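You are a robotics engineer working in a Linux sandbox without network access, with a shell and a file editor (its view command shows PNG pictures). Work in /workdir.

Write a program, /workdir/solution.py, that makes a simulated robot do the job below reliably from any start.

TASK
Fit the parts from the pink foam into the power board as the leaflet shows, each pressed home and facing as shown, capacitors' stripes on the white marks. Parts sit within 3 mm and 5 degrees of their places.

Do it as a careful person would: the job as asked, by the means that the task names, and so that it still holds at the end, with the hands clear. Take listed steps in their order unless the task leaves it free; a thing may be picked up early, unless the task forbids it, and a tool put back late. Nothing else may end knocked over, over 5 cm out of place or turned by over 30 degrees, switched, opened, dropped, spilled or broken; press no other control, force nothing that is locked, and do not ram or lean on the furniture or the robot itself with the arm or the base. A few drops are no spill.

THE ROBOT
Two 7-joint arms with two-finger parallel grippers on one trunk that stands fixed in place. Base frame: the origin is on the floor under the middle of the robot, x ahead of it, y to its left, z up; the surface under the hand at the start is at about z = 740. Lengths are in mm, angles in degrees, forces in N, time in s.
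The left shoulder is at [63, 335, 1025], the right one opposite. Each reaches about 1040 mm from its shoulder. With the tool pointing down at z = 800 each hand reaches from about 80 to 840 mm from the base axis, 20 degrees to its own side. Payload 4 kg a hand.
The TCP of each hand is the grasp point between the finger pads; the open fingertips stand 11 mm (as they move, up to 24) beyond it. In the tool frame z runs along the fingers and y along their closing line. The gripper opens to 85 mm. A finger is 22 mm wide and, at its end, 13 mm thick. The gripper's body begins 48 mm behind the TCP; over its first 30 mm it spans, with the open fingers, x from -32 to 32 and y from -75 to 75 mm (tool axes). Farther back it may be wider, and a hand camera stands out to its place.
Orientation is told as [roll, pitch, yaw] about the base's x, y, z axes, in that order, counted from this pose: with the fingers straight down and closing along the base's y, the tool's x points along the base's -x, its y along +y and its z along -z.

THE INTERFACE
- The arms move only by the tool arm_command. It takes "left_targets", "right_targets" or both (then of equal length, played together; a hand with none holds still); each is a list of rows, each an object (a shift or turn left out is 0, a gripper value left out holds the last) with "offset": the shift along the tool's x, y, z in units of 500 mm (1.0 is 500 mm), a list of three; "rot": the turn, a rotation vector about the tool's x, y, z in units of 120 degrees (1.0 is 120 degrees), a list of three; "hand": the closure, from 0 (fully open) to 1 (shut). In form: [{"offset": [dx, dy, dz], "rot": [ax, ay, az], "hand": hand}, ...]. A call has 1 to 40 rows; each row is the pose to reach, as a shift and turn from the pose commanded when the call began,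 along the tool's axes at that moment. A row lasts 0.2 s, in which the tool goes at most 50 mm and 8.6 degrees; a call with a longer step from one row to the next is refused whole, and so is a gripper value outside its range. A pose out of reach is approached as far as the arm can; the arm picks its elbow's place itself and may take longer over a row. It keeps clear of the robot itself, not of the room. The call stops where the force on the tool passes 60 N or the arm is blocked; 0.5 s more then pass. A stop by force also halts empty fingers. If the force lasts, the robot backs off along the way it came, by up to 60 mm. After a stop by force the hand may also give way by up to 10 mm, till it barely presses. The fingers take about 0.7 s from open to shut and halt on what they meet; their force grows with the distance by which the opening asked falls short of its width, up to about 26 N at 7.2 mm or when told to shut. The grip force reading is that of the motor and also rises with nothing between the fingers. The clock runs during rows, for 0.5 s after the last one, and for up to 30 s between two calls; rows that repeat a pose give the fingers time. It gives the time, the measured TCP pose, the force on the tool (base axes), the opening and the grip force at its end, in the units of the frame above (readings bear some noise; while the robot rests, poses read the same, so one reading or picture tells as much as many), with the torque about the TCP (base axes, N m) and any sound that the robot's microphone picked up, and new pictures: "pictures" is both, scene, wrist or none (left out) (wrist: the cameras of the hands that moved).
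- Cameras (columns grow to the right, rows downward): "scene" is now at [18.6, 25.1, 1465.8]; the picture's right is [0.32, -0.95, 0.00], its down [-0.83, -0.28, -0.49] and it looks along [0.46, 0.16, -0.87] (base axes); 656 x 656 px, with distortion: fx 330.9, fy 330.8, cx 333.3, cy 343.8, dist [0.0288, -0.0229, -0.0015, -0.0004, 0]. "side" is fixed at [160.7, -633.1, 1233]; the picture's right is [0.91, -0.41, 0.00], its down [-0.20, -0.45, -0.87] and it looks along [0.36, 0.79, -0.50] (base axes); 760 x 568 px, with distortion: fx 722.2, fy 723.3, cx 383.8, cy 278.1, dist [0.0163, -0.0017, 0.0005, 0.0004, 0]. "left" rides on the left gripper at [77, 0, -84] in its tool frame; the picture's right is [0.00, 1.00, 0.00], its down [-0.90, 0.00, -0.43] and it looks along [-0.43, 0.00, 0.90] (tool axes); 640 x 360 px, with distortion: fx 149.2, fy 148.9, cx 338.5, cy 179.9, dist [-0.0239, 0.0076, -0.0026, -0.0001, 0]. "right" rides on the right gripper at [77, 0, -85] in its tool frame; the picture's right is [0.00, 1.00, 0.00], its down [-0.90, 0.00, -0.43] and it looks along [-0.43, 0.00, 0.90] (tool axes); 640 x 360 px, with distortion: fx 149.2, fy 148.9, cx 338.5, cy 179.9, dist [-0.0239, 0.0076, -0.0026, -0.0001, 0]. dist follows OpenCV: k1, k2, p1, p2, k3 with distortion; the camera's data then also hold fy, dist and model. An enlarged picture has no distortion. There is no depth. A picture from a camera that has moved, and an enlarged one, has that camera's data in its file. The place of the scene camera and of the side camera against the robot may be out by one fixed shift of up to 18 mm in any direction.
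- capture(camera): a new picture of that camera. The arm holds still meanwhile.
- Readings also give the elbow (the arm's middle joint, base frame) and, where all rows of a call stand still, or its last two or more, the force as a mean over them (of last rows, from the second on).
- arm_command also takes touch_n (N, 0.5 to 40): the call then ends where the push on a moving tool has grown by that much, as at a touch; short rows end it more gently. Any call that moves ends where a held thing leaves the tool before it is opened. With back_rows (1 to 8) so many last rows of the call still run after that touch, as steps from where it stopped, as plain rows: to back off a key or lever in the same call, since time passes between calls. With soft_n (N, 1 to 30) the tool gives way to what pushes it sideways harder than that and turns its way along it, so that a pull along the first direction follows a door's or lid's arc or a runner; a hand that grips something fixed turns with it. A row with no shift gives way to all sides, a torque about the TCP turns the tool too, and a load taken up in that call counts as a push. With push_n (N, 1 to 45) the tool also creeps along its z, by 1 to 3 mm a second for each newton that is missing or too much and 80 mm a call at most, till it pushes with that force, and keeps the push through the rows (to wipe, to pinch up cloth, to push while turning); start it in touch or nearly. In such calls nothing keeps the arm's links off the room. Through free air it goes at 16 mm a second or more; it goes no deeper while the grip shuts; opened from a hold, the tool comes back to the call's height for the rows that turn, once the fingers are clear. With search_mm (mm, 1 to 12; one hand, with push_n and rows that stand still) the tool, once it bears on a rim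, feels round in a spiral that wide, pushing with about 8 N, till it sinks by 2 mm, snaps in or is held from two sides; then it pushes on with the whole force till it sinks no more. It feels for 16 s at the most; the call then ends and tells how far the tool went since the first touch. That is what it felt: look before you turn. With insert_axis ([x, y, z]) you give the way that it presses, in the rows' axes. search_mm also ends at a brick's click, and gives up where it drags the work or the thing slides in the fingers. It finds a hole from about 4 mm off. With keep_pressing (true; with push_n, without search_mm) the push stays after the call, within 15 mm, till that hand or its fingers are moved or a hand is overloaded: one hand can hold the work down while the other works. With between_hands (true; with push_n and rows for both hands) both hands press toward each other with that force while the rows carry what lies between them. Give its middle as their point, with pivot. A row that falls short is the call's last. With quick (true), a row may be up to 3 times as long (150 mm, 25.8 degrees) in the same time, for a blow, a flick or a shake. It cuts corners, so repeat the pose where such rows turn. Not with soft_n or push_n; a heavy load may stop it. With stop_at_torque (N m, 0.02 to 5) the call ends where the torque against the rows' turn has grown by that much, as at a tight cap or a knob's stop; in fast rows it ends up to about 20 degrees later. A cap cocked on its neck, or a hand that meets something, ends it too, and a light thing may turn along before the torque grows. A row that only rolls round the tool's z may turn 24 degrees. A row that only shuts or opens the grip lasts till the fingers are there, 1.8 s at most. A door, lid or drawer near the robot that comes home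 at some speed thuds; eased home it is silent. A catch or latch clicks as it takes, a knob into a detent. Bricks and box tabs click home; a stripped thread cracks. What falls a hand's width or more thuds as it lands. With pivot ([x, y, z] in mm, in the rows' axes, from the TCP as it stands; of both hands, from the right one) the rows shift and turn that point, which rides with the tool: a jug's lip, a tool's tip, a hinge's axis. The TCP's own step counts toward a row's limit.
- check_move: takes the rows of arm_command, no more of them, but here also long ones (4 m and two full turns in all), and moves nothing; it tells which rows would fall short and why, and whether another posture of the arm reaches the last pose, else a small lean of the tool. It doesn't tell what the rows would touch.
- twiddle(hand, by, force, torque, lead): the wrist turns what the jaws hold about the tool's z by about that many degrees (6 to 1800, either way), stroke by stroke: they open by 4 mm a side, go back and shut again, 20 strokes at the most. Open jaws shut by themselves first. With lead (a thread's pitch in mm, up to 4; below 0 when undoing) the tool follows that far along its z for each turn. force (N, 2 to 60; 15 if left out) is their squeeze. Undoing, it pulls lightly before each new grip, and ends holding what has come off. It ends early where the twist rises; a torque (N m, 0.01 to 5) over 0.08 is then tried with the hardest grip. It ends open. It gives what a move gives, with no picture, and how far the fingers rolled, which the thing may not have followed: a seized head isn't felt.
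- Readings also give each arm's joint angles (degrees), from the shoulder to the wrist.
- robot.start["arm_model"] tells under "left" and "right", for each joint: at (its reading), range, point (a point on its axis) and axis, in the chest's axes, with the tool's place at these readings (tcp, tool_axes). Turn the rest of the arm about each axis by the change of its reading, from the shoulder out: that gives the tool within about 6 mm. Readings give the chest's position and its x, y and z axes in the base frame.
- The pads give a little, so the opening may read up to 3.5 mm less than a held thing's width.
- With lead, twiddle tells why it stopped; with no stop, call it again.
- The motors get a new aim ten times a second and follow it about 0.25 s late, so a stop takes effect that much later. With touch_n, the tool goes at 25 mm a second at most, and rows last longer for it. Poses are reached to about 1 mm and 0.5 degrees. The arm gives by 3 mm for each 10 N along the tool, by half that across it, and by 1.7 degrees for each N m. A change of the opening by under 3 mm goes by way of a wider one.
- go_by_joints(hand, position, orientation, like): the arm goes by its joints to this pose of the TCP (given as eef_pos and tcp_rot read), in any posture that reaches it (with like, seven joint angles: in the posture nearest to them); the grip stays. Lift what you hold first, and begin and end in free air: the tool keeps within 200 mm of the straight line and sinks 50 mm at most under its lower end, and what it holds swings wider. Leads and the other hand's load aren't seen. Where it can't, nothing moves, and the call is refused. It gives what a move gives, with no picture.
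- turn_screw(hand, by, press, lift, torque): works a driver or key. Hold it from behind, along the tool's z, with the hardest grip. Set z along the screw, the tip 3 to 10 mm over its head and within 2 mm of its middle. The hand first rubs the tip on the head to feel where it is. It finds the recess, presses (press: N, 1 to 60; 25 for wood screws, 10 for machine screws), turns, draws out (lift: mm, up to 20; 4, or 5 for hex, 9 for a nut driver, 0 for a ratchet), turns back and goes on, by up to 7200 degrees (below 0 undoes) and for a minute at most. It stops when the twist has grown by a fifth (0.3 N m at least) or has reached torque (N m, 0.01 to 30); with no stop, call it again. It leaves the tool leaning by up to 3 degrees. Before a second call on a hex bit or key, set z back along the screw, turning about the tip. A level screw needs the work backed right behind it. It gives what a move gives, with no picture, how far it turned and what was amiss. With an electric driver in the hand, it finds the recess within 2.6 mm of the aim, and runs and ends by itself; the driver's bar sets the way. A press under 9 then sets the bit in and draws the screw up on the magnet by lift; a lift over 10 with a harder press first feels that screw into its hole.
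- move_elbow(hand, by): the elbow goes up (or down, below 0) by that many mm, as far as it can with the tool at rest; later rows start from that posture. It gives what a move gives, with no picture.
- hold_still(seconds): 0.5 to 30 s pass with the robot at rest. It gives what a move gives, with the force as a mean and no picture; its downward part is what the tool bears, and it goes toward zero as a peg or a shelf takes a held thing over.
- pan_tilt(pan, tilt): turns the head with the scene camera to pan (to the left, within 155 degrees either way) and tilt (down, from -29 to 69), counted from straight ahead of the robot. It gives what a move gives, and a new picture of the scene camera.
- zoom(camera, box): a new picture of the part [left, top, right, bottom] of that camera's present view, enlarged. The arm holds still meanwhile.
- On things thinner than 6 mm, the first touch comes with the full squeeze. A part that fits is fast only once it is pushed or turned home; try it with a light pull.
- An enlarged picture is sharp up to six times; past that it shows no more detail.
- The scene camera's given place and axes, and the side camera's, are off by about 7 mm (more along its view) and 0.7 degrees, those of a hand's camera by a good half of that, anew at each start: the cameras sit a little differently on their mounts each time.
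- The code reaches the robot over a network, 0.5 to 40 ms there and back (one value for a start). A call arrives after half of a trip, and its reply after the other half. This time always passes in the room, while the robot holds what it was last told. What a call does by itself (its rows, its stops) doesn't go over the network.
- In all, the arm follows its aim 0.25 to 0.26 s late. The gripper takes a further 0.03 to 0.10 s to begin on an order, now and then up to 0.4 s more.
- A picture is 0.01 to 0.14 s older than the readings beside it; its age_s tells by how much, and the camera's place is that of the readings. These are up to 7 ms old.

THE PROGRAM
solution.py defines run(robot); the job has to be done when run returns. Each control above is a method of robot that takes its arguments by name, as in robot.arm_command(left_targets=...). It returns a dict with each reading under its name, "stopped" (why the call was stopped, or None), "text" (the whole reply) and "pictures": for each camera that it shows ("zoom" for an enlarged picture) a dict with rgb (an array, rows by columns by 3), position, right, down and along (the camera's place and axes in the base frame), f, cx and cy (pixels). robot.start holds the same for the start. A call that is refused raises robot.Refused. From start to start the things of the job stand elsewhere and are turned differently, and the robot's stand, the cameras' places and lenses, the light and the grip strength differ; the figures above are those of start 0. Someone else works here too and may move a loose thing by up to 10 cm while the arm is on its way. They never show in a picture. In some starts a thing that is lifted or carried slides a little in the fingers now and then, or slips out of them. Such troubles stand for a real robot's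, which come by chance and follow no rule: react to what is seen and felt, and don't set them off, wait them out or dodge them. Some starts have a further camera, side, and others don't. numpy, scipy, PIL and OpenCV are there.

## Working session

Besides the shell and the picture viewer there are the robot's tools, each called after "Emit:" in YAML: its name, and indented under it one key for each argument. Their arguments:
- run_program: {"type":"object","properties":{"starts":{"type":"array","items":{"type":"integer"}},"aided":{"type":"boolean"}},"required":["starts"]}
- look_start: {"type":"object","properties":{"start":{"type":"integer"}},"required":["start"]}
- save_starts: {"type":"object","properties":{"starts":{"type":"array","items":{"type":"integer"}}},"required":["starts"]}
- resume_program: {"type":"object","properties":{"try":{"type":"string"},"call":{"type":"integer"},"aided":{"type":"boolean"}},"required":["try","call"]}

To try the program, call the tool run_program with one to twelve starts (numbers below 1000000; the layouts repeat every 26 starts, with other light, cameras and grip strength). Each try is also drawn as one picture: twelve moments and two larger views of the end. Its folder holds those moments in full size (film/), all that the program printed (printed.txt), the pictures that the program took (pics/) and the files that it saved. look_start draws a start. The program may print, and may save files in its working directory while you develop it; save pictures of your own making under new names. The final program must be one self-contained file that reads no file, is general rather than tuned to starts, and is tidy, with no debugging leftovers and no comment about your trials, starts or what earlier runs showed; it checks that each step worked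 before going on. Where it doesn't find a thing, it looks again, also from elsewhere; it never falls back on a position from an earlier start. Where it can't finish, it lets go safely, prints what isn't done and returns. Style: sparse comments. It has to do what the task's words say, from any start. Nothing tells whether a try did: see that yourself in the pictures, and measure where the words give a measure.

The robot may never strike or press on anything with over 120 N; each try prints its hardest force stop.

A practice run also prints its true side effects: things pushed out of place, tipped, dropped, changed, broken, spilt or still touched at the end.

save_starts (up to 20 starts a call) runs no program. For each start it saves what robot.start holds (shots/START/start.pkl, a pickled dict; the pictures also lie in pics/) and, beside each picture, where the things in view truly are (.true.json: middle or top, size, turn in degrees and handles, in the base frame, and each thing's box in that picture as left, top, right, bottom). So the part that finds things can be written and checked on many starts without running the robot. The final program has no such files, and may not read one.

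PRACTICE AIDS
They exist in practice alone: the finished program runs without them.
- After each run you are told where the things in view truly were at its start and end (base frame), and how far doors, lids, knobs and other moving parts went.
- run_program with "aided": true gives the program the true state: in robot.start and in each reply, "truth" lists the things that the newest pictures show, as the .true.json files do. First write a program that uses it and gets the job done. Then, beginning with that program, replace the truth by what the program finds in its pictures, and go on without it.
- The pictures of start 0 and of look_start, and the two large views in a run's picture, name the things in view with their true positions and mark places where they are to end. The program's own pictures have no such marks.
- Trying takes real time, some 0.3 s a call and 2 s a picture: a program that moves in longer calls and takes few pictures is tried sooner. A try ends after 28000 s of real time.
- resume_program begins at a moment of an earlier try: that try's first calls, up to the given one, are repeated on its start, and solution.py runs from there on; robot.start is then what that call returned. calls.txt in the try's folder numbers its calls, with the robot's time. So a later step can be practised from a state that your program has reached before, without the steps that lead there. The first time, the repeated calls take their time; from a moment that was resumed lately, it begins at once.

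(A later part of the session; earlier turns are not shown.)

```bash
cd /workdir; sed -n 330,630p src/f_job.py
```

```text
        part.pose, part.failed, arm.load = arm.pose @ hold, [], None
        bench.loose.append(part)
        self.line(arm, arm.aim, arm.width + 4)
        self.grip(arm, arm.width + 10)
        self.line(arm, arm.aim.along(-HOVER * Z))

    def drag(self, part):
        """Draws a part that no grasp can take into the open."""
        options = [(cost + 10 * sum(gap < 8 and twist < 20 for gap, twist in map(start.gap, part.failed)), start)
                   for cost, start in drags(self.bench, part)]
        for arm in sorted(self.arms, key=lambda arm: arm.strain(part.middle)):
            self.park(self.other(arm))
            start = self.first_reached(arm, options)
            if start:
                break
        else:
            raise Trouble(f'the {part.kind.name} can be neither gripped nor drawn')
        part.failed.append(start)
        self.travel(arm, start.moved(HOVER * Z), 0)
        self.line(arm, start.moved(8 * Z))
        self.trim(arm, start.moved(8 * Z), 0.7)
        self.creep(arm, start.moved(-3 * Z), 2.5)
        self.line(arm, arm.aim.along(STROKE * Y), step=3, push_n=3)
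        part.pose = part.pose.moved(0.7 * STROKE * start.R[:, 1])
        self.line(arm, arm.aim.moved(HOVER * Z))

    def measure(self, arm):
        """Fits the pose of the load in the hand, from both hands' cameras."""
        kind, pose = arm.load.kind, arm.pose @ arm.hold
        centre = pose(kind.middle)
        sights = [Sight(self.look(eye, centre, 5), kind, centre) for eye in self.arms]
        axes = np.c_[np.cross(arm.pose.R[:, 1], pose.R[:, 2]), arm.pose.R[:, 1], pose.R[:, 2]]
        spread, options = np.array([2.5, 0.5, 2.5, 1, 6, 1]), dict(trust=0.03, axes=axes, least_shown=0.4)
        spread[3::2] = (2, 10) if kind.rolls else (1, 1)
        fit = settle(kind, sights, pose, False, spread=spread, **options)
        if fit[1] < 0.2:
            fit = max(fit, settle(kind, sights, pose, True, spread=2 * spread, **options), key=lambda fit: fit[1])
        if fit[1] < 0.1:
            raise Trouble(f'the {kind.name} was not recognised in the hand')
        arm.hold = arm.pose.inv() @ fit[0]

    def meeting(self, giver, index):
        """Poses of both hands for a hand-over, and the side of the taker's camera."""
        taker, kind, hold = self.other(giver), giver.load.kind, giver.hold
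        apart = angle(hold.R[:, 2], -Z)
        for (lean, centre), share in itertools.product(self.stations(), (0.5, 0.35, 0.65)):
            R = lean @ turn(X, taker.sign * share * apart) @ upright(centre, taker.sign * 90).R
            give = Pose(centre - R @ hold(kind.middle), R)
            for side in (1, -1):
                take, width = taking(kind, give @ hold, give.R[:, 1], side)
                rise = self.clearance(centre, [give(self.outline(giver)), take(hand_points(width + 10))]) * Z
                ready = take.moved(rise).along(-HOVER * Z)
                rows, q = self.path(taker, ready, points=hand_points(60), beside=give.moved(rise))
                if rows and taker.chain.room(q) > 12 and self.can_stand(giver, give.moved(rise)) and \
                        self.seat_poses(taker, index, take.inv() @ give @ hold, width + 6, ready, q):
                    return give.moved(rise), ready, side
        raise Trouble(f'there is no way to hand the {kind.name} over')

    def can_stand(self, arm, pose, beside=None):
        rows, q = self.path(arm, pose, points=self.outline(arm, 0 if arm.load else 60), beside=beside)
        return bool(rows) and arm.chain.room(q) > 12

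    def hand_over(self, giver, index):
        taker, part = self.other(giver), giver.load
        give, ready, side = self.meeting(giver, index)
        self.travel(giver, give)
        self.travel(taker, ready, 60)
        self.measure(giver)
        pose = giver.pose @ giver.hold
        take, width = taking(part.kind, pose, giver.pose.R[:, 1], side)
        pads = pose.inv()(giver.pose([(x, 0, fingertip(giver.width)) for x in (-PAD, PAD)]))
        free = part.kind.height - pads[:, 2].max()
        if free < 5 or angle(pose.R[:, 2], -giver.pose.R[:, 2]) < 70:
            raise Trouble(f'the {part.kind.name} sits badly in the hand')
        take = take.along(min(free - part.kind.lip + 0.3, 0) * Z)
        near = take.along(-(part.kind.lip + 3) * Z)
        self.line(taker, near, width + 10)
        self.trim(taker, near, 0.7)
        if self.creep(taker, take) > 2:
            raise Trouble(f'the taking hand met something beside the {part.kind.name}')
        self.trim(taker, take, 0.5)
        self.grip(taker, 0)
        if abs(taker.width - width + 0.5) > 2.5:
            self.grip(taker, width + 10)
            raise Trouble(f'the taking hand did not close on the {part.kind.name} as planned')
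        taker.load, taker.hold, giver.load = part, seated(part.kind, taker.pose.inv() @ pose, taker.width), None
        self.grip(giver, giver.width + 14)
        self.line(giver, giver.aim.along(-HOVER * Z))
        self.grip(giver, 60)

    def present(self, arm):
        """Shows a hand's load to the other hand's camera."""
        other, kind, hold = self.other(arm), arm.load.kind, arm.hold
        self.park(other)
        for (lean, centre), yaw in itertools.product(self.stations(), (180, 0)):
            R = lean @ turn(X, -45 * arm.sign) @ upright(centre, yaw).R
            show = Pose(centre - R @ hold(kind.middle), R)
            R = lean @ turn(X, 45 * arm.sign) @ upright(centre, 90 * arm.sign).R
            watch = Pose(centre, R).along((8, 0, -45 - kind.radius))
            rise = self.clearance(centre, [show(self.outline(arm)), watch(hand_points(60))]) * Z
            if self.can_stand(arm, show.moved(rise)) and self.can_stand(other, watch.moved(rise), show.moved(rise)):
                self.travel(arm, show.moved(rise))
                return self.travel(other, watch.moved(rise), 60)
        raise Trouble(f'there is no way to show the {kind.name} to the other hand')

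    def check_holes(self, index, view):
        """Shifts the board to where its empty holes are seen. Tells whether they were."""
        bench, spot = self.bench, self.bench.slot(index).p
        holes = bench.board(bench.empty_holes())
        dots = view.on_level(find_dots(view, spot, printed_board), spot[2])
        shift, count = best_shift(holes[np.linalg.norm(holes - spot, axis=1) < 60, :2], dots[:, :2], 3, 0.8)
        if count >= 2:
            bench.set_board(bench.board.moved((*shift, 0)))
        return count >= 2

    def insert(self, arm, index):
        """Sets the load's pins in their holes and pushes. Tells whether the part went in."""
        bench, kind = self.bench, arm.load.kind
        self.line(arm, arm.aim.along(-25 * Z))
        if arm is self.right:
            self.park(self.left)
        goals = self.seat_poses(arm, index, arm.hold, arm.width + 6)
        if not goals:
            self.park(arm)
            goals = self.seat_poses(arm, index, arm.hold, arm.width + 6)
        if not goals:
            raise Trouble(f'there is no way to seat the {kind.name}')
        seat = bench.board.inv() @ goals[0]
        hover, aside = goals[0].moved(HOVER * Z), 25 + kind.radius / 2
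        stands = (hover.moved(levelled(hover).R @ shift) for shift in ((-aside, 0, -5), (0, aside, -5), (0, -aside, -5), (0, 0, -60)))
        self.travel(arm, next((stand for stand in stands if self.path(arm, stand)[0]), hover))
        if not self.check_holes(index, self.look(arm, bench.slot(index).p, 3)) and index not in self.doubted:
            self.doubted.add(index)
            raise Lost(f'the holes for the {kind.name} are not where they were seen')
        goal = bench.board @ seat
        self.travel(arm, goal.moved(HOVER * Z))
        self.line(arm, goal.moved((PIN + 12) * Z))
        if self.creep(arm, goal.moved((PIN + 2.5) * Z)) < 1.5:
            self.trim(arm, goal.moved((PIN + 2.5) * Z), 0.3)
            reply = self.play(arm, [arm.aim] * 3, push_n=15, search_mm=3, insert_axis=(-arm.aim.R[2]).tolist())
            miss = arm.pose.p - goal.p
            if np.linalg.norm(miss[:2]) < 3.5 and miss[2] < (4 if 'snap' in reply['text'] else 1.5):
                return True
        self.line(arm, arm.aim.moved(HOVER * Z), step=10)
        return False

    def press(self, arm, index):
        """Lets go of the part, presses it home and checks how it stands."""
        bench, part = self.bench, arm.load
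        kind, slot, arm.load = part.kind, bench.slot(index), None
        part.pose, bench.fitted[index] = slot, part
        self.grip(arm, arm.width + 6)
        self.line(arm, arm.aim.along(-22 * Z))
        top = Pose(slot((0, 0, kind.height + fingertip(0))), levelled(arm.aim).R)
        self.line(arm, top.moved(9 * Z), 0)
        self.grip(arm, 0)
        self.creep(arm, top.moved(-6 * Z), 12)
        proud = arm.pose.p[2] - top.p[2]
        self.line(arm, top.moved(HOVER * Z), 60)
        if abs(proud + 0.7) > 2 or kind.faces and self.faces_wrong(arm, part):
            bench.loose.append(bench.fitted.pop(index))
            raise Trouble(f'the {kind.name} does not sit as it should')

    def faces_wrong(self, arm, part):
        """Whether two looks agree that a fitted part is turned the wrong way round."""
        views = []
        for shift in (0, -50):
            self.line(arm, arm.aim.along(shift * X))
            views.append(self.look(arm, part.middle, 5))
            sights = self.bench.sights(part.kind, views, part.middle, without=part)
            pose, _, margin = settle(part.kind, sights, part.pose, False, 0.02, (1, 1, 1, 1, 1, 3), part.pose.R)
            if differ(part.kind, pose, part.pose) < 90 or margin < 0.01:
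                return False
        part.pose = pose
        return True

    # The order of the work

    def choose(self, index):
        """The part to handle next for a slot: one that is in the way there, else one that belongs there."""
        bench, kind = self.bench, SLOTS[index][0]
        room = bench.slot(index)(kind.skin[::5])
        parts = [part for part in bench.loose if part.hull.distance(room).min() < 14] or \
            [part for part in bench.loose if part.kind is kind]
        if not parts:
            raise Lost(f'no {kind.name} was found')
        return min(parts, key=lambda part: 0.3 * len(part.failed) - part.score)

    def fetch(self, index):
        """One try at bringing a part, held by its top, before both cameras. Gives the arm that holds it, if any."""
        for part in [part for part in self.bench.loose if not part.score]:
            self.inspect(part, min(self.arms, key=lambda arm: arm.strain(part.middle)))
        part, takers = self.choose(index), self.takers(index)
        if not takers:
            raise Lost('the board is out of reach')
        if len(part.failed) > 4:
            self.forget(part, 'could not be taken')
        taker = min(takers, key=takers.get)
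        self.inspect(part, taker if part.pose.R[2, 2] > 0.8 else self.other(taker))
        grasp = self.plan(part, index if part.kind is SLOTS[index][0] else None) or self.make_room(part)
        if grasp is None:
            return self.drag(part)
        self.pick(grasp)
        if grasp.role == 'move':
            return self.put_down(grasp.arm)
        if grasp.role == 'give':
            self.hand_over(grasp.arm, index)
            return self.other(grasp.arm)
        self.present(grasp.arm)
        return grasp.arm

    def make_room(self, part):
        """A grasp that takes a neighbour of the part away, or None."""
        gap = lambda other: part.hull.distance(other.pose(other.kind.skin[::5])).min()
        for other in sorted((other for other in self.bench.loose if other is not part and gap(other) < 16), key=gap):
            if len(other.failed) < 2 and self.plan(other):
                self.inspect(other, self.right)
                return self.plan(other)
        return None

    def fit(self, index):
        arm = self.fetch(index)
        for _ in range(3) if arm else ():
            self.measure(arm)
            if self.insert(arm, index):
                self.press(arm, index)
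                self.troubles = 0
                return
            self.present(arm)
        if arm:
            raise Trouble(f'the {SLOTS[index][0].name} did not go into its holes')

    def let_go(self):
        """Backs the hands off, and lays down what they hold."""
        skyline, together = self.bench.skyline(), np.linalg.norm(self.left.aim.p - self.right.aim.p) < 130
        for arm in sorted(self.arms, key=lambda arm: arm.load is not None):
            if not arm.load:
                self.grip(arm, max(arm.opening, arm.width + 6))
            if together or self.bench.headroom(arm.aim(self.outline(arm)), skyline) < 0:
                self.line(arm, arm.aim.along(-HOVER * Z), touch_n=25)
        for arm in self.arms:
            if arm.load:
                self.put_down(arm)

    def finish_step(self, indices):
        """Fits the parts of one step of the leaflet, and clears up after each trouble."""
        troubled = lost = False
        for _ in range(20 + 5 * len(indices)):
            left = [index for index in indices if index not in self.bench.fitted]
            if not left:
                return
            try:
                if troubled:
                    self.let_go()
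                if lost:
                    self.search_again()
                troubled = lost = False
                self.fit(left[self.troubles // 4 % len(left)])
            except (Trouble, self.robot.Refused) as trouble:
                print('trying again:', trouble)
                self.troubles, troubled = self.troubles + 1, True
                lost = lost or isinstance(trouble, Lost) or self.troubles % 3 == 0
        raise Trouble('a step of the leaflet could not be finished')

    def work(self):
        for attempt in range(4):
            try:
                self.prepare(attempt == 0)
                break
            except (Trouble, self.robot.Refused) as trouble:
                print('looking again:', trouble)
        else:
            raise Trouble('the things of the job were not found')
        for indices in ORDER:
            self.finish_step(indices)

    def stand_back(self):
        for action in (self.let_go, lambda: self.park(self.left), lambda: self.park(self.right)):
            try:
                action()
            except (Trouble, self.robot.Refused) as trouble:
                print('while standing back:', trouble)


def run(robot):
    job = Job(robot)
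    try:
        job.work()
    except Trouble as trouble:
        print('stopped:', trouble)
    finally:
        job.stand_back()
    missing = [kind.name for index, (kind, _) in enumerate(SLOTS) if index not in job.bench.fitted]
    print('not fitted: ' + ', '.join(missing) if missing else 'all parts are fitted')
```

```bash
cd /workdir; cat src/c_world.py; cat dev/harness.py
```

```text
# ---------------------------------------------------------------- the bench

TABLE, FOAM_RISE, BOARD_RISE, PLATE_RISE, TALLEST = 740, 13, 30, 8, 150
BOARD_SIZE, PLATE_SIZE = (250, 180), (274, 204)
LEAFLET_WIDTH, LEAFLET_LEAN = 420, 30
SLOTS = [(KINDS[key], np.array([x, y, 0.0])) for step in STEPS for key, x, y in step]
ORDER = [step.tolist() for step in np.split(np.arange(len(SLOTS)), np.cumsum([len(step) for step in STEPS[:-1]]))]


class Part:
    def __init__(self, kind, pose, score=1.0):
        self.kind, self.pose, self.score, self.failed = kind, pose, score, []

    @property
    def middle(self):
        return self.pose(self.kind.middle)

    @property
    def hull(self):
        return self.kind.hull.placed(self.pose)

    def overlaps(self, other):
        if np.linalg.norm(self.middle - other.middle) > self.kind.radius + other.kind.radius:
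            return False
        shares = [np.mean(a.hull.distance(b.pose(b.kind.skin[::7])) < -1) for a, b in ((self, other), (other, self))]
        return max(shares) > 0.12


def disc(radius):
    return cv2.getStructuringElement(cv2.MORPH_ELLIPSE, (2 * radius + 1,) * 2)


def find_face(views, ground, z):
    """Pose and size of the largest level face of a colour, or None."""
    grid = Grid((500, 0), 650, 2)
    votes, seen = (sum(view.flatten(mask(view.rgb).astype(np.float32), grid, z) for view in views)
                   for mask in (ground, lambda rgb: rgb[..., 0] >= 0))
    mask = cv2.morphologyEx((votes > 0.5 * seen + 1e-3).astype(np.uint8), cv2.MORPH_CLOSE, np.ones((3, 3)))
    outlines = cv2.findContours(cv2.morphologyEx(mask, cv2.MORPH_OPEN, np.ones((5, 5))), cv2.RETR_EXTERNAL,
                                cv2.CHAIN_APPROX_NONE)[0]
    outline = max(outlines, key=cv2.contourArea, default=None)
    if outline is None or cv2.contourArea(outline) * grid.step ** 2 < 25000:
        return None
    edge, tries = grid.at(outline[:, 0, 1], outline[:, 0, 0]), []
    for yaw in cv2.minAreaRect(outline)[2] + np.arange(-4, 4, 0.25):
        depths = edge @ turn(Z, yaw)[:2, :2] @ np.c_[np.eye(2), -np.eye(2)]
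        sides = np.array([np.median(depth[depth > depth.max() - 14]) for depth in depths.T])
        tries.append((np.abs(depths - sides).min(1).clip(max=3).sum(), yaw, sides))
    _, yaw, sides = min(tries, key=lambda result: result[0])
    return Pose(z * Z, turn(Z, yaw)).along((*(sides[:2] - sides[2:]) / 2, 0)), sides[:2] + sides[2:] + grid.step


def register(moving, fixed):
    """The level pose that lays one set of points best on another."""
    a, b = (points[:, 0] + 1j * points[:, 1] for points in (moving, fixed))
    spin = np.vdot(a - a.mean(), b - b.mean())
    R = turn(Z, np.degrees(np.angle(spin)))
    return Pose(fixed.mean(0) - R @ moving.mean(0), R)


class Bench:
    """Where everything is."""

    def __init__(self):
        self.table, self.grid = TABLE, Grid((480, 0), (420, 720), 2)
        self.tall = np.zeros(self.grid.shape, np.float32)
        self.floor, self.bare = self.tall + TABLE, self.tall == 0
        self.foam = self.foam_size = self.board = None
        self.loose, self.fitted, self.phantoms, self.leaflet = [], {}, [], []

    def set_board(self, board):
        self.board = board
        self.fixtures = [block(*self.foam_size + 6, (-FOAM_RISE, 0), 'ground').placed(self.foam),
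                         block(*BOARD_SIZE, (-3, 0), 'ground').placed(board),
                         block(*PLATE_SIZE, (-BOARD_RISE, PLATE_RISE - BOARD_RISE), 'ground').placed(board)]
        self.faces = [block(*self.foam_size, (-0.1, 0), 'ground').placed(self.foam), self.fixtures[1]]
        self.floor = np.full(self.grid.shape, self.table, np.float32)
        for solid in self.fixtures[::-1]:
            corners = ((solid.corners[:, :2] - self.grid.low) / self.grid.step * 16).astype(np.int32)
            cv2.fillConvexPoly(self.floor, cv2.convexHull(corners), solid.corners[:, 2].max(), shift=4)
        for index, part in self.fitted.items():
            part.pose = self.slot(index)

    @property
    def parts(self):
        return self.loose + list(self.fitted.values())

    def slot(self, index):
        return self.board.along(SLOTS[index][1])

    def empty_holes(self):
        return np.vstack([place + np.pad(kind.pins, ((0, 0), (0, 1)))
                          for index, (kind, place) in enumerate(SLOTS) if index not in self.fitted])

    def relief(self, without=None, unknown=True):
        """The height of everything but one part, for each cell."""
        heights = np.maximum(self.floor, self.table + unknown * self.tall)
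        for part in self.parts:
            if part is not without:
                points = part.pose(part.kind.skin)
                np.maximum.at(heights, self.grid.cells(points), points[:, 2])
        return heights

    def skyline(self):
        """The height that a travelling hand keeps above."""
        return cv2.dilate(np.maximum(self.relief() + 8, self.table + 45), disc(5))

    def headroom(self, points, heights):
        return (points[:, 2] - heights[self.grid.cells(points)]).min()

    def obstacles(self, part):
        """Points on all that is around a part."""
        heights, points = self.relief(part), self.grid.points()
        near = np.linalg.norm(points - part.middle * [1, 1, 0], axis=-1) < 130
        drops = heights - cv2.erode(heights, np.ones((3, 3)))
        walls = [points[near & (drops > 3)] + (heights - share * drops)[near & (drops > 3)][:, None] * Z
                 for share in (0.25, 0.5, 0.75)]
        return np.vstack([points[near] + heights[near][:, None] * Z] + walls)

    def free_spots(self, shoulder):
        """A few places with room, best on the foam and in reach of both arms, with their costs."""
        points, spots = self.grid.points(self.floor), []
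        edge = (self.foam_size / 2 - np.abs(self.foam.inv()(points)[..., :2])).min(-1)
        free = self.bare & (self.relief() <= np.where(edge > 0, self.floor, self.table + 1))
        room = cv2.distanceTransform(free.astype(np.uint8), cv2.DIST_L2, 3) * self.grid.step
        own, other = (np.linalg.norm((points - shoulder * (1, side, 1))[..., :2], axis=-1) for side in (1, -1))
        costs = 0.3 * np.maximum(np.maximum(own, other), 600) + 3 * np.abs(own - own.clip(300, 640)) + 20 * (edge < 0)
        costs -= 2 * np.minimum(room, 55) + edge / 10
        for _ in range(4):
            cell = np.unravel_index(costs.argmin(), costs.shape)
            spots.append((costs[cell], points[cell]))
            costs[np.linalg.norm(points - points[cell], axis=-1) < 45] = 1e6
        return spots

    def place_board(self, views, doubt):
        """Finds the board by the holes that are still empty. Its turn is known to within doubt."""
        empty = self.empty_holes()
        dots = np.vstack([view.on_level(find_dots(view, self.board.p, printed_board), self.board.p[2])
                          for view in views])
        distinct = dots[np.unique(np.rint(dots / 3), axis=0, return_index=True)[1]]
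        tries = [(yaw, *best_shift(Pose(self.board.p, turn(Z, yaw))(empty)[:, :2], distinct[:, :2], 30, 2.5))
                 for yaw in heading(self.board.R[:, 0]) + np.arange(-doubt, doubt, 1.5)]
        yaw, shift, _ = max(tries, key=lambda result: result[2])
        pose = Pose(self.board.p + [*shift, 0], turn(Z, yaw))
        for tolerance in (2.5, 1.5, 1):
            gaps, nearest = cKDTree(pose(empty)).query(dots)
            good = gaps < tolerance
            if len(set(nearest[good])) < 0.6 * len(empty):
                raise Trouble('the holes of the board were not recognised')
            pose = register(empty[nearest[good]], dots[good])
        self.set_board(pose)

    def sights(self, kind, views, spot, slack=6, without=None, most=4):
        views = sorted((view for view in views if view.shows(spot, 4)), key=lambda view: -view.scale(spot))
        near = [part.hull for part in self.parts if part is not without and np.linalg.norm(part.middle - spot) < 70]
        return [Sight(view, kind, spot, slack, near + self.faces + self.leaflet) for view in views[:most]]

    def search(self, kind, sights, spot):
        return search(kind, sights, spot, lambda points: self.floor[self.grid.cells(points)])[0]

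    def plugged(self, part):
        """Whether a part's pins may stick in the foam or in its rim."""
        tips = (self.foam.inv() @ part.pose)([(*pin, -PIN) for pin in part.kind.pins])
        return part.pose.R[2, 2] > 0.7 and (np.abs(tips + 5.5 * Z) < (*self.foam_size / 2 + 7, 4.2)).all(1).any()

    def dropped(self, part, pose):
        """Takes a part to lie right under where it was lost. A score of 0 asks for a look."""
        part.pose, part.score, part.failed = pose.moved(-self.headroom(pose(part.kind.skin), self.floor) * Z), 0, []
        self.loose.append(part)

    def unsunk(self, kind, pose):
        """A pose raised by the little that it reaches into the ground."""
        points = pose(kind.skin[kind.skin[:, 2] > 0])
        return pose.moved(np.clip(self.floor[self.grid.cells(points)].min() - points[:, 2].min(), 0, 2) * Z)

    def credit(self, kind, spot):
        """From 1 down: halved for each time that such a part was sought there in vain."""
        return 0.5 ** sum(other is kind and np.linalg.norm(spot - place) < 6 + kind.radius / 2 for other, place in self.phantoms)

    def rests(self, part):
        """From 1 down: how well a part lies on the ground."""
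        points = part.pose(part.kind.skin)
        gaps = points[:, 2] - self.floor[self.grid.cells(points)]
        sunk = -np.percentile(gaps[part.kind.skin[:, 2] > 0], 3)
        sunk = max([sunk] + [-np.percentile(sheet.distance(points), 5) - 3 for sheet in self.leaflet])
        return 0.4 + 0.6 * np.exp(-(max(gaps.min() - 2, sunk - 2, 0) / 4) ** 2)


class Survey:
    """Finds the loose parts, and whatever else stands about, in views of the whole bench."""

    def __init__(self, bench, views):
        self.bench, self.views, self.grid, self.sheltered = bench, views, bench.grid, False
        self.grounds = [self.ground_pixels(view) for view in views]
        self.background = surroundings(np.vstack([view.rgb[mask][::50] for view, mask in zip(views, self.grounds)]))

    def table_colour(self, lens):
        """The logarithm of the commonest colour that a camera sees around the foam."""
        bench, angles = self.bench, np.linspace(0, 2 * np.pi, 60)
        ring = bench.foam(np.vstack([np.c_[np.cos(angles), np.sin(angles), -np.ones(60)] * [*bench.foam_size * size, FOAM_RISE]
                                     for size in (0.75, 0.9, 1.05)]))
        ring = ring[bench.floor[self.grid.cells(ring)] < bench.table + 1]
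        samples = np.log(8.0 + np.vstack([view.rgb[tuple(view.project(ring[view.shows(ring)]).astype(int).T[::-1])]
                                          for view in self.views if view.lens is lens]))
        tints = samples - 0.9 * samples[:, 1:2]
        alike = cdist(tints, tints) < 0.08
        return np.median(samples[alike[alike.sum(1).argmax()]], 0).astype(np.float32)

    def ground_pixels(self, view):
        """The pixels that show the bare table, foam or board."""
        red, green, blue = cv2.split(np.log(blur(view.rgb, 1) + np.float32(8)) - self.table_colour(view.lens))
        table = (np.abs(red - green) < 0.13) & (np.abs(blue - green) < 0.13) & (green > -0.9)
        foam, board = (view.silhouette([face]) for face in self.bench.faces)
        return (table | foam & pinkish(view.rgb) | board & orange(view.rgb)) & ~view.silhouette(view.covers, 12)

    def carve(self, rises, backdrop=()):
        """Bounds the height of unknown things: the way to any bit of ground that is seen is free."""
        known = self.bench.fixtures + [part.hull for part in self.bench.parts] + list(backdrop)
        masks = [cv2.erode((ground | view.silhouette(known, 5)).astype(np.uint8), disc(2))
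                 for view, ground in zip(self.views, self.grounds)]
        lowest = np.full(self.grid.shape, TALLEST, np.float32)
        for rise in rises[::-1]:
            for view, mask in zip(self.views, masks):
                lowest[view.flatten(mask, self.grid, self.bench.table + rise) > 0] = rise
        return lowest

    def map_obstacles(self):
        bench, lowest = self.bench, self.carve(range(0, TALLEST, 10))
        bench.bare = bare = cv2.morphologyEx((lowest == 0).astype(np.uint8), cv2.MORPH_OPEN, disc(3)) > 0
        ahead = np.indices(self.grid.shape)[1] - np.percentile(bare.argmax(1)[bare.any(1)], 30)
        bench.tall = cv2.dilate(np.where((cv2.medianBlur(lowest, 5) > 30) & (ahead > 6), lowest, 0), disc(2))
        foot, bench.leaflet = self.leaflet_foot(), []
        if foot:
            behind, aside, _ = np.moveaxis(foot.inv()(self.grid.points()), -1, 0)
            ramp = np.clip(behind / np.tan(np.radians(LEAFLET_LEAN)), 0, 2 * TALLEST)
            bench.tall = np.where((np.abs(aside) < LEAFLET_WIDTH / 2 + 18) & (behind > -20), ramp, bench.tall)
            self.sheltered = (np.abs(aside) < LEAFLET_WIDTH / 2 + 80) & (behind > 10)
            sheet = block((4, 50), LEAFLET_WIDTH + 20, (0, 2 * TALLEST), 'paper')
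            bench.leaflet = [sheet.placed(foot @ Pose(R=turn(Y, LEAFLET_LEAN)))]

    def leaflet_foot(self):
        """The leaflet leans back from the straightest stretch of what stands behind the foam. Gives its middle, or None."""
        origin, tall, depths, lines = self.bench.foam.p - FOAM_RISE * Z, self.bench.tall, np.arange(100, 450, 2), []
        cells = self.grid.points(origin[2]) - origin
        front = cells[np.arange(len(tall)), ((tall > 0) & (cells[..., 0] > 0)).argmax(1)]
        for yaw in np.arange(-30, 30, 0.5):
            near = (np.abs(front @ turn(Z, yaw)[:, 0] - depths[:, None]) < 3).astype(np.float32)
            shares = cv2.blur(near, (LEAFLET_WIDTH // self.grid.step, 1), borderType=cv2.BORDER_CONSTANT)
            depth, row = np.unravel_index(shares.argmax(), shares.shape)
            lines.append((shares.max(), yaw, depths[depth], front[row] @ turn(Z, yaw)[:, 1]))
        share, yaw, depth, middle = max(lines)
        return Pose(origin, turn(Z, yaw)).along((depth, middle, 0)) if share > 0.6 else None

    def openness(self, lowest, kind):
        """For each cell, how likely a place it is for a part: ringed by ground, and with nothing over it."""
        reach = int(kind.radius / self.grid.step)
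        ring = (disc(reach + 5) - np.pad(disc(reach), 5)).astype(np.float32)
        share = cv2.filter2D((lowest < 10).astype(np.float32), -1, ring / ring.sum())
        off = self.grid.points() - self.bench.foam.p
        covered = cv2.dilate(cv2.medianBlur(lowest, 3), disc(4)) == TALLEST
        covered &= (off[..., 0] > 0) | (np.abs(off[..., 1]) > 260)
        on_board = cv2.dilate((self.bench.floor > self.bench.table + 20).astype(np.uint8), disc(6)) > 0
        return (0.3 + 0.7 * share) ** 2 * np.where(covered, 0.4, np.where(on_board, 0.6, 1))

    def unexplained(self, view):
< truncated 39 characters >, no known part, no leaflet, no bare board and no dark rim of the foam or the board."""
        bench = self.bench
        rims = view.silhouette(bench.fixtures[::2], 2) & ~view.silhouette(bench.faces) & (view.rgb[..., 1] < 70)
        rims |= view.silhouette(bench.faces[1:], 3) & orange(view.rgb)
        return ~(rims | view.silhouette(view.covers + bench.leaflet + [part.hull for part in bench.parts], 3))

    def blots(self, kind, clear, openness):
        """The places where the views agree on a blot of a kind's colours and size, and their strengths."""
        grid, levels = Grid(self.bench.foam.p + 60 * Y, (330, 520), 3), self.bench.table + np.array([7, 16, 26, 38, 50])
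        table = [likeness(np.s_[:], paints, self.background).clip(0, 1) for paints in (kind.paints[:1], kind.paints)]
        table, total = np.pad(np.array([*table, np.ones_like(table[0])], np.float32).T, ((0, 1), (0, 0))), 0
        for view, mask in zip(self.views, clear):
            image = cv2.resize(np.take(table, np.where(mask, view.bins, len(table) - 1)[::2, ::2], 0), view.size)
            total = total + np.array([view.flatten(image, grid, z) for z in levels])
        cells, wide, strengths = self.grid.cells(grid.points()), 0.3 * kind.radius / grid.step, []
        for share, z in zip(total[..., :2] / (total[..., 2:] + 0.3), levels):
            contrast = (blur(share, wide) - blur(share, 3 * wide)).clip(0)
            strengths.append(np.sqrt(contrast.prod(-1)) * openness[cells] * (z > self.bench.floor[cells] - 2))
        best, level = np.max(strengths, 0), np.argmax(strengths, 0)
        rows, columns = np.nonzero((best == cv2.dilate(best, disc(int(wide + 2)))) & (best > 0.02))
        return zip(np.c_[grid.at(rows, columns), levels[level[rows, columns]]], best[rows, columns])

    def find_parts(self):
        """Fits models at the likeliest places, then at the places that these leave unexplained."""
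        bench, tries, tried = self.bench, [], []
        wanted = [kind for k, (kind, _) in enumerate(SLOTS) if k not in bench.fitted]
        for part in bench.loose:
            sights = bench.sights(part.kind, self.views, part.middle, without=part)
            if sights:
                pose, score = refine(part.kind, sights, part.pose, (1, 1, 1, 3, 3, 3), bands=(2.0, 1.4))
                tries += [part] if score > 0.15 else []
                part.score = score
        bench.loose = list(tries)
        for least in (0.15, 0.1, 0.1, 0.06, 0.03):
            lowest = np.where(self.sheltered, np.float32(TALLEST), self.carve([3, 30, 45, 60, 90], bench.leaflet))
            clear = [self.unexplained(view) for view in self.views]
            for kind in dict.fromkeys(wanted):
                missing = wanted.count(kind) - sum(part.kind is kind and part.score > 2 * least for part in bench.loose)
                if not missing and (least < 0.1 or all(p.score > 0.3 for p in bench.loose if p.kind is kind)):
                    continue
                openness = self.openness(lowest, kind)
                looks = lambda spot: sum(other is kind and np.linalg.norm(spot - place) < 8 for other, place in tried)
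                spots = sorted(((strength * 0.6 ** looks(spot) * bench.credit(kind, spot), spot)
                                for spot, strength in self.blots(kind, clear, openness)
                                if (missing or strength > 0.15) and looks(spot) < 2), key=lambda item: -item[0])
                for _, spot in spots[:missing + 2]:
                    tried.append((kind, spot))
                    sights = bench.sights(kind, self.views, spot, 10)
                    if sights:
                        part = Part(kind, *refine(kind, sights, bench.search(kind, sights, spot), bands=(2.0, 1.4)))
                        part.score *= openness[self.grid.cells(part.middle)] * bench.rests(part) * bench.credit(kind, part.middle)
                        tries.append(part)
            bench.loose, left = [], list(wanted)
            for part in sorted(tries, key=lambda part: -part.score * part.kind.radius ** 0.5):
                if part.score > least and part.kind in left and not any(map(part.overlaps, bench.parts)):
                    left.remove(part.kind)
                    bench.loose.append(part)
"""Development harness: runs the job with logging and fit overlays."""
import sys, os, time, pickle, traceback; sys.path.insert(0,'/workdir/dev')
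import load, spy
load.load(globals())
np.set_printoptions(precision=1,suppress=True,linewidth=200)
KEY={k:n for n,k in KINDS.items()}
_run=run; S=None; COUNT=[0]; CTX=[]; JOB=[]
def ev(*a):
    S.log('>>',*a)
    with open('events.txt','a') as f: print('#%d'%S.n,*a,file=f)
def ov(sight,kind,pose,label,size=200):
    view=sight.view; reach=kind.radius*1.25+4
    w=Window(view.pose.p,pose(kind.middle),reach,reach/(size//2)*0.9999)
    im=cv2.warpPerspective(view.rgb,view.matrix[:,:3]@w.to_ray,(w.size,)*2,flags=cv2.INTER_CUBIC|cv2.WARP_INVERSE_MAP)
    near,owner,normal=w.draw([s.placed(pose) for s in kind.solids])
    e=np.zeros(near.shape,bool)
    for a,b in((np.s_[1:],np.s_[:-1]),(np.s_[:,1:],np.s_[:,:-1])):
        e[a]|=(owner[a]!=owner[b])|((owner[a]>=0)&((normal[a]*normal[b]).sum(-1)<0.8))
    im[e]=(im[e]*0.5+np.array([255,0,255])*0.5).astype(np.uint8)
    cv2.putText(im,label,(2,12),0,0.4,(0,0,0),3); cv2.putText(im,label,(2,12),0,0.4,(255,255,255),1)
    return im[:size,:size]
def dump(name,kind,sights,pose0,pose,kw):
    """What is needed to repeat a fit offline."""
    vs=[dict(file=s.view.file,fix=(s.view.lens.fix.p,s.view.lens.fix.R),gain=s.view.lens.gain,told=(s.view.told.p,s.view.told.R),f=s.view.f,centre=s.view.centre,
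             covers=[(c.corners.astype(np.float32),c.paint,c.planes.astype(np.float32)) for c in s.covers]) for s in sights]
    with open('fits.pkl','ab') as f: pickle.dump(dict(name=name,n=S.n,kind=KEY[kind],views=vs,pose0=(pose0.p,pose0.R),pose=(pose.p,pose.R),kw=kw),f)
_settle=settle
def settle(kind,sights,pose,turns_over=True,*a_,**kw):
    kw.update(zip(('trust','spread','axes'),a_))
    t=time.process_time(); r=_settle(kind,sights,pose,turns_over,**kw); name=CTX[-1]
    d=pose.inv()@r[0]
    ev(' fit',name,KEY[kind],'score %.2f margin %.2f'%r[1:],'mid',r[0](kind.middle),'z',(r[0].R[:,2]*10),'d',d(kind.middle)-kind.middle,rotvec(d.R),'cpu %.1f'%(time.process_time()-t))
    os.makedirs('fit',exist_ok=True)
    cv2.imwrite('fit/%04d_%s_%s.jpg'%(S.n,name,KEY[kind]),np.hstack([ov(s,kind,r[0],'%d %s %.2f %.2f'%(S.n,name[:4],*r[1:])) for s in sights])[...,::-1])
    dump(name,kind,sights,pose,r[0],dict(kw,turns_over=turns_over))
    return r
_refine=refine
def refine(kind,sights,pose,*a,**kw):
    r=_refine(kind,sights,pose,*a,**kw)
    if CTX and sys._getframe(1).f_code.co_name in('pick','has_slid'):
        name=sys._getframe(1).f_code.co_name; d=pose.inv()@r[0]
        ev(' fit',name,KEY[kind],'score %.2f'%r[1],'d',d(kind.middle)-kind.middle,rotvec(d.R))
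        os.makedirs('fit',exist_ok=True)
        cv2.imwrite('fit/%04d_%s_%s.jpg'%(S.n,name,KEY[kind]),np.hstack([ov(s,kind,r[0],'%d %s %.2f'%(S.n,name[:4],r[1])) for s in sights])[...,::-1])
        dump(name,kind,sights,pose,r[0],kw)
    return r
_view=View.__init__
def view_init(self,picture,*a,**k): _view(self,picture,*a,**k); self.file=S.zooms if S else 0
View.__init__=view_init
def wrapm(name,after=None):
    fn=getattr(Job,name)
    def w(self,*a,**k):
        if name=='fetch' and (COUNT[0]>TROUBLES or time.time()-S.t0>SECONDS): raise Enough()
        CTX.append(name); S.tag=name
        try: r=fn(self,*a,**k)
        except Trouble as e:
            if not getattr(e,'told',0): ev('TROUBLE in',name,type(e).__name__,e); e.told=1; COUNT[0]+=1
            raise
        finally: CTX.pop()
        if after: after(self,r,*a,**k)
        return r
    setattr(Job,name,w)
def stock(j,r,views):
    JOB[:]=[j]; b=j.bench
    if not b.fitted and not os.path.exists('survey.pkl'):
        pickle.dump(dict(foam=(b.foam.p,b.foam.R),size=b.foam_size,board=(b.board.p,b.board.R),table=b.table,truth=S.start.get('truth'),parts=[(KEY[p.kind],p.pose.p,p.pose.R,p.score) for p in b.loose],
          views=[dict(png=cv2.imencode('.png',v.rgb)[1],fix=(v.lens.fix.p,v.lens.fix.R),gain=v.lens.gain,told=(v.told.p,v.told.R),f=v.f,centre=v.centre,covers=[(c.corners,c.paint,c.planes) for c in v.covers]) for v in views]),open('survey.pkl','wb'))
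    pickle.dump({a.side:(a.lens.fix.p,a.lens.fix.R,a.lens.gain) for a in j.arms},open('lens.pkl','wb'))
    b=j.bench; ev('stock',len(b.loose),'foam',b.foam.p,b.foam_size,'board',b.board.p,'%.1f'%heading(b.board.R[:,0]),'table %.1f'%b.table,' '.join('%s%.2f%s'%(KEY[p.kind],p.score,p.middle.round().astype(int)) for p in b.loose),'cpu %.0f'%time.process_time())
    g=Grid(b.foam.p+[0,60,0],(300,480),1.0); acc=np.zeros(g.shape+(3,),np.float32); wt=np.zeros(g.shape,np.float32)
    for v in views:
        f=v.flatten(v.rgb,g,748); m=v.flatten((~v.silhouette(v.covers,5)).astype(np.float32),g,748)>.99
        ww=(m*np.exp(-(np.linalg.norm(g.points(740)-v.pose.p,axis=-1)-300)/8)).astype(np.float32); acc+=f*ww[...,None]; wt+=ww
    im=(acc/np.maximum(wt,1e-35)[...,None]).astype(np.uint8)
    for p in b.loose: cv2.polylines(im,[cv2.convexHull(((p.hull.corners[:,:2]-g.low)/g.step).astype(np.int32))],True,(255,0,255),1)
    im=np.rot90(im,1)[:,::-1].copy()
    for p in b.loose:
        c=(p.middle[:2]-g.low)/g.step; cv2.putText(im,KEY[p.kind],(int(g.shape[0]-c[1])+12,int(g.shape[1]-c[0])-8),0,.45,(255,255,255),1)
    cv2.imwrite('stock_%04d.jpg'%S.n,im[...,::-1])
    cv2.imwrite('relief_%04d.png'%S.n,np.rot90(np.clip((b.relief()-b.table)*1.5,0,255).astype(np.uint8),1)[:,::-1])
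def planned(j,g,part,*a_):
    b=j.bench
    with open('plans.pkl','ab') as f: pickle.dump(dict(n=S.n,foam=(b.foam.p,b.foam.R),size=b.foam_size,board=(b.board.p,b.board.R),table=b.table,tall=cv2.imencode('.png',np.clip(b.tall,0,255).astype(np.uint8))[1],
        parts=[(KEY[p.kind],p.pose.p,p.pose.R) for p in b.loose],which=b.loose.index(part),fitted=list(b.fitted),arms=[(a.q,a.aim.p,a.aim.R) for a in j.arms],a=a_),f)
    ev('plan',KEY[part.kind],'NONE' if g is None else f'{g.role} {g.arm.side} cost {g.cost:.1f} tilt {angle(g.pose.R[:,2],-Z):.0f} w {g.width:.1f}/{g.opening:.0f} at {g.pose.p}')
class Enough(Exception): pass
def fitted(j,r,index):
    ev('== fit',index,KEY[SLOTS[index][0]],'DONE' if index in j.bench.fitted else 'not yet','clock',S.clock,'cpu %.0f'%time.process_time(),'q3',j.left.q[2],j.right.q[2])
    if len(j.bench.fitted)>=LIMIT: raise Enough()
def held(j,r,*a):
    for arm in j.arms:
        if arm.load: ev(' held',arm.side,'w',arm.width,'at',arm.hold.p,'z',arm.hold.R[:,2]*10)
wrapm('take_stock',stock); wrapm('plan',planned); wrapm('fit',fitted); wrapm('pick',held); wrapm('hand_over',held)
_bs=best_shift
def best_shift(m,f,*a):
    r=_bs(m,f,*a)
    if sys._getframe(1).f_code.co_name=='check_holes': ev(' dots',len(m),len(f),r[1])
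    return r
_ch=Job.check_holes
def ch(self,index,view):
    p=self.bench.board.p.copy(); r=_ch(self,index,view); ev(' holes',r,self.bench.board.p-p); return r
Job.check_holes=ch
_creep=Job.creep
def cr(self,arm,goal,*a):
    r=_creep(self,arm,goal,*a); ev(' creep',CTX[-1],'short %.1f'%r,'err',arm.pose.p-goal.p); return r
Job.creep=cr
wrapm('insert',lambda j,r,arm,index: ev(' insert',r,arm.side,'part at',j.bench.slot(index).inv()((arm.pose@arm.hold).p),S.last))
for n in('prepare','inspect','put_down','measure','present','press','let_go','search_again','make_room','fetch','meeting','drag','stand_back','loosen'): wrapm(n)
wrapm('hold_foam',lambda j,r,arm,spot: ev(' hold',bool(r[0]),'strength %.1f force %.0f'%(r[1],arm.force),'gap %.0f'%np.linalg.norm((arm.pose(24*Z)-spot)[:2])))
_pull=Job.pull
def pl(self,arm,part):
    r=_pull(self,arm,part); ev(' pull',KEY[part.kind],'%.2f'%r,'z %.1f w %.1f'%(arm.pose.p[2],arm.width),'other %.0f'%self.other(arm).force); return r
Job.pull=pl
FIRST={}; LIMIT=99; SECONDS=1e9; TROUBLES=99
def print(*a,**k):
    import builtins
    if k or not a[0].startswith('trying'): builtins.print(*a,**k)
    if not k: ev('PRINT',*a)
NAMES={('mains connector',14):'AC',('output connector',22):'DC',('film capacitor',24):'C4',('mains capacitor',22):'CX',('rectifier',26):'BD',('relay',20):'RY',('electrolytic capacitor',16):'C2',('electrolytic capacitor',13):'C3',('line choke',26):'LF',('standby transformer',23):'T2'}
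def verdict(j):
    b=j.bench; S.tag='verdict'
    if not b.fitted: return
    if S.start.get('truth'):
        S.capture(camera='scene'); T=S.truth; B=[t for t in T if 'board' in t['name']][0]; board=Pose([*B['centre'][:2],770],turn(Z,B['yaw'])); bad=[]; n=0
        if board.R[:,0]@b.board.R[:,0]<0: board=board@Pose(R=turn(Z,180))
        for t in T:
            k=NAMES.get((t['name'],int(t['size'][0])))
            if not k: continue
            d=min((board.inv()(t['centre'])-p-(0,0,(KINDS[k].height-PIN)/2) for kk,p in SLOTS if kk is KINDS[k]),key=np.linalg.norm); a=wrap(t['yaw']-heading(board.R[:,0])); a=a if KINDS[k].faces else wrap(2*a)/2
            if np.linalg.norm(d[:2])>2.2 or abs(d[2])>1.3 or abs(a)>3: bad.append(f'{k}{d}{a:.0f}')
            else: n+=1
        ev('VERDICT',n,'good of',n+len(bad),'fitted',len(b.fitted),*bad[:4])
    j.vantage(j.left,b.board.p+260*Z-40*X); v=j.look(j.left,b.board.p,3.2)
    H=v.matrix@np.c_[np.r_[b.board.R[:,0]/2.5,0],np.r_[-b.board.R[:,1]/2.5,0],np.r_[b.board((-140,105,15)),1]]
    cv2.imwrite('end.jpg',cv2.warpPerspective(v.rgb,H,(700,525),flags=cv2.INTER_CUBIC|cv2.WARP_INVERSE_MAP)[...,::-1])
def run(robot):
    global S
    S=spy.Spy(robot)
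    start=int(os.getcwd().split('start')[-1])
    if start in FIRST: ORDER[:]=[ORDER[k] for k in FIRST[start]]
    try: _run(S)
    except Enough: pass
    except Exception:
        ev('CRASH',traceback.format_exc()); print('CRASH')
    try: verdict(JOB[0])
    except Exception: ev('no verdict',traceback.format_exc()[-200:])
    ev('end clock',S.clock,'real %.0f'%(time.time()-S.t0),'cpu %.0f'%time.process_time())
def resumed(robot,run_dir,call):
    """A job in the state of the last logged plan before a call of an earlier try."""
    global S
    d='/workdir/runs/'+run_dir; old=pickle.load(open(d+'/start.pkl','rb')); now=dict(robot.start)
    S=spy.Spy(robot); S.start=old; job=Job(S); S.start=now; job.note(now); b=job.bench; P=None
    with open(d+'/plans.pkl','rb') as f:
        while True:
            try: p=pickle.load(f)
            except EOFError: break
            if p['n']<=call: P=p
    b.table=P['table']; b.foam,b.foam_size=Pose(*P['foam']),P['size']; b.set_board(Pose(*P['board'])); b.tall=cv2.imdecode(P['tall'],0).astype(np.float32)
    b.loose=[Part(KINDS[k],Pose(p,R),0.4) for k,p,R in P['parts']]; b.fitted={i:Part(SLOTS[i][0],b.slot(i)) for i in P['fitted']}
    L=pickle.load(open(d+'/lens.pkl','rb'))
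    for a in job.arms: a.aim,a.opening=a.pose,a.width; p,R,a.lens.gain=L[a.side]; a.lens.fix=Pose(p,R)
    CTX.append('test')
    return job,b.loose[P['which']]
```

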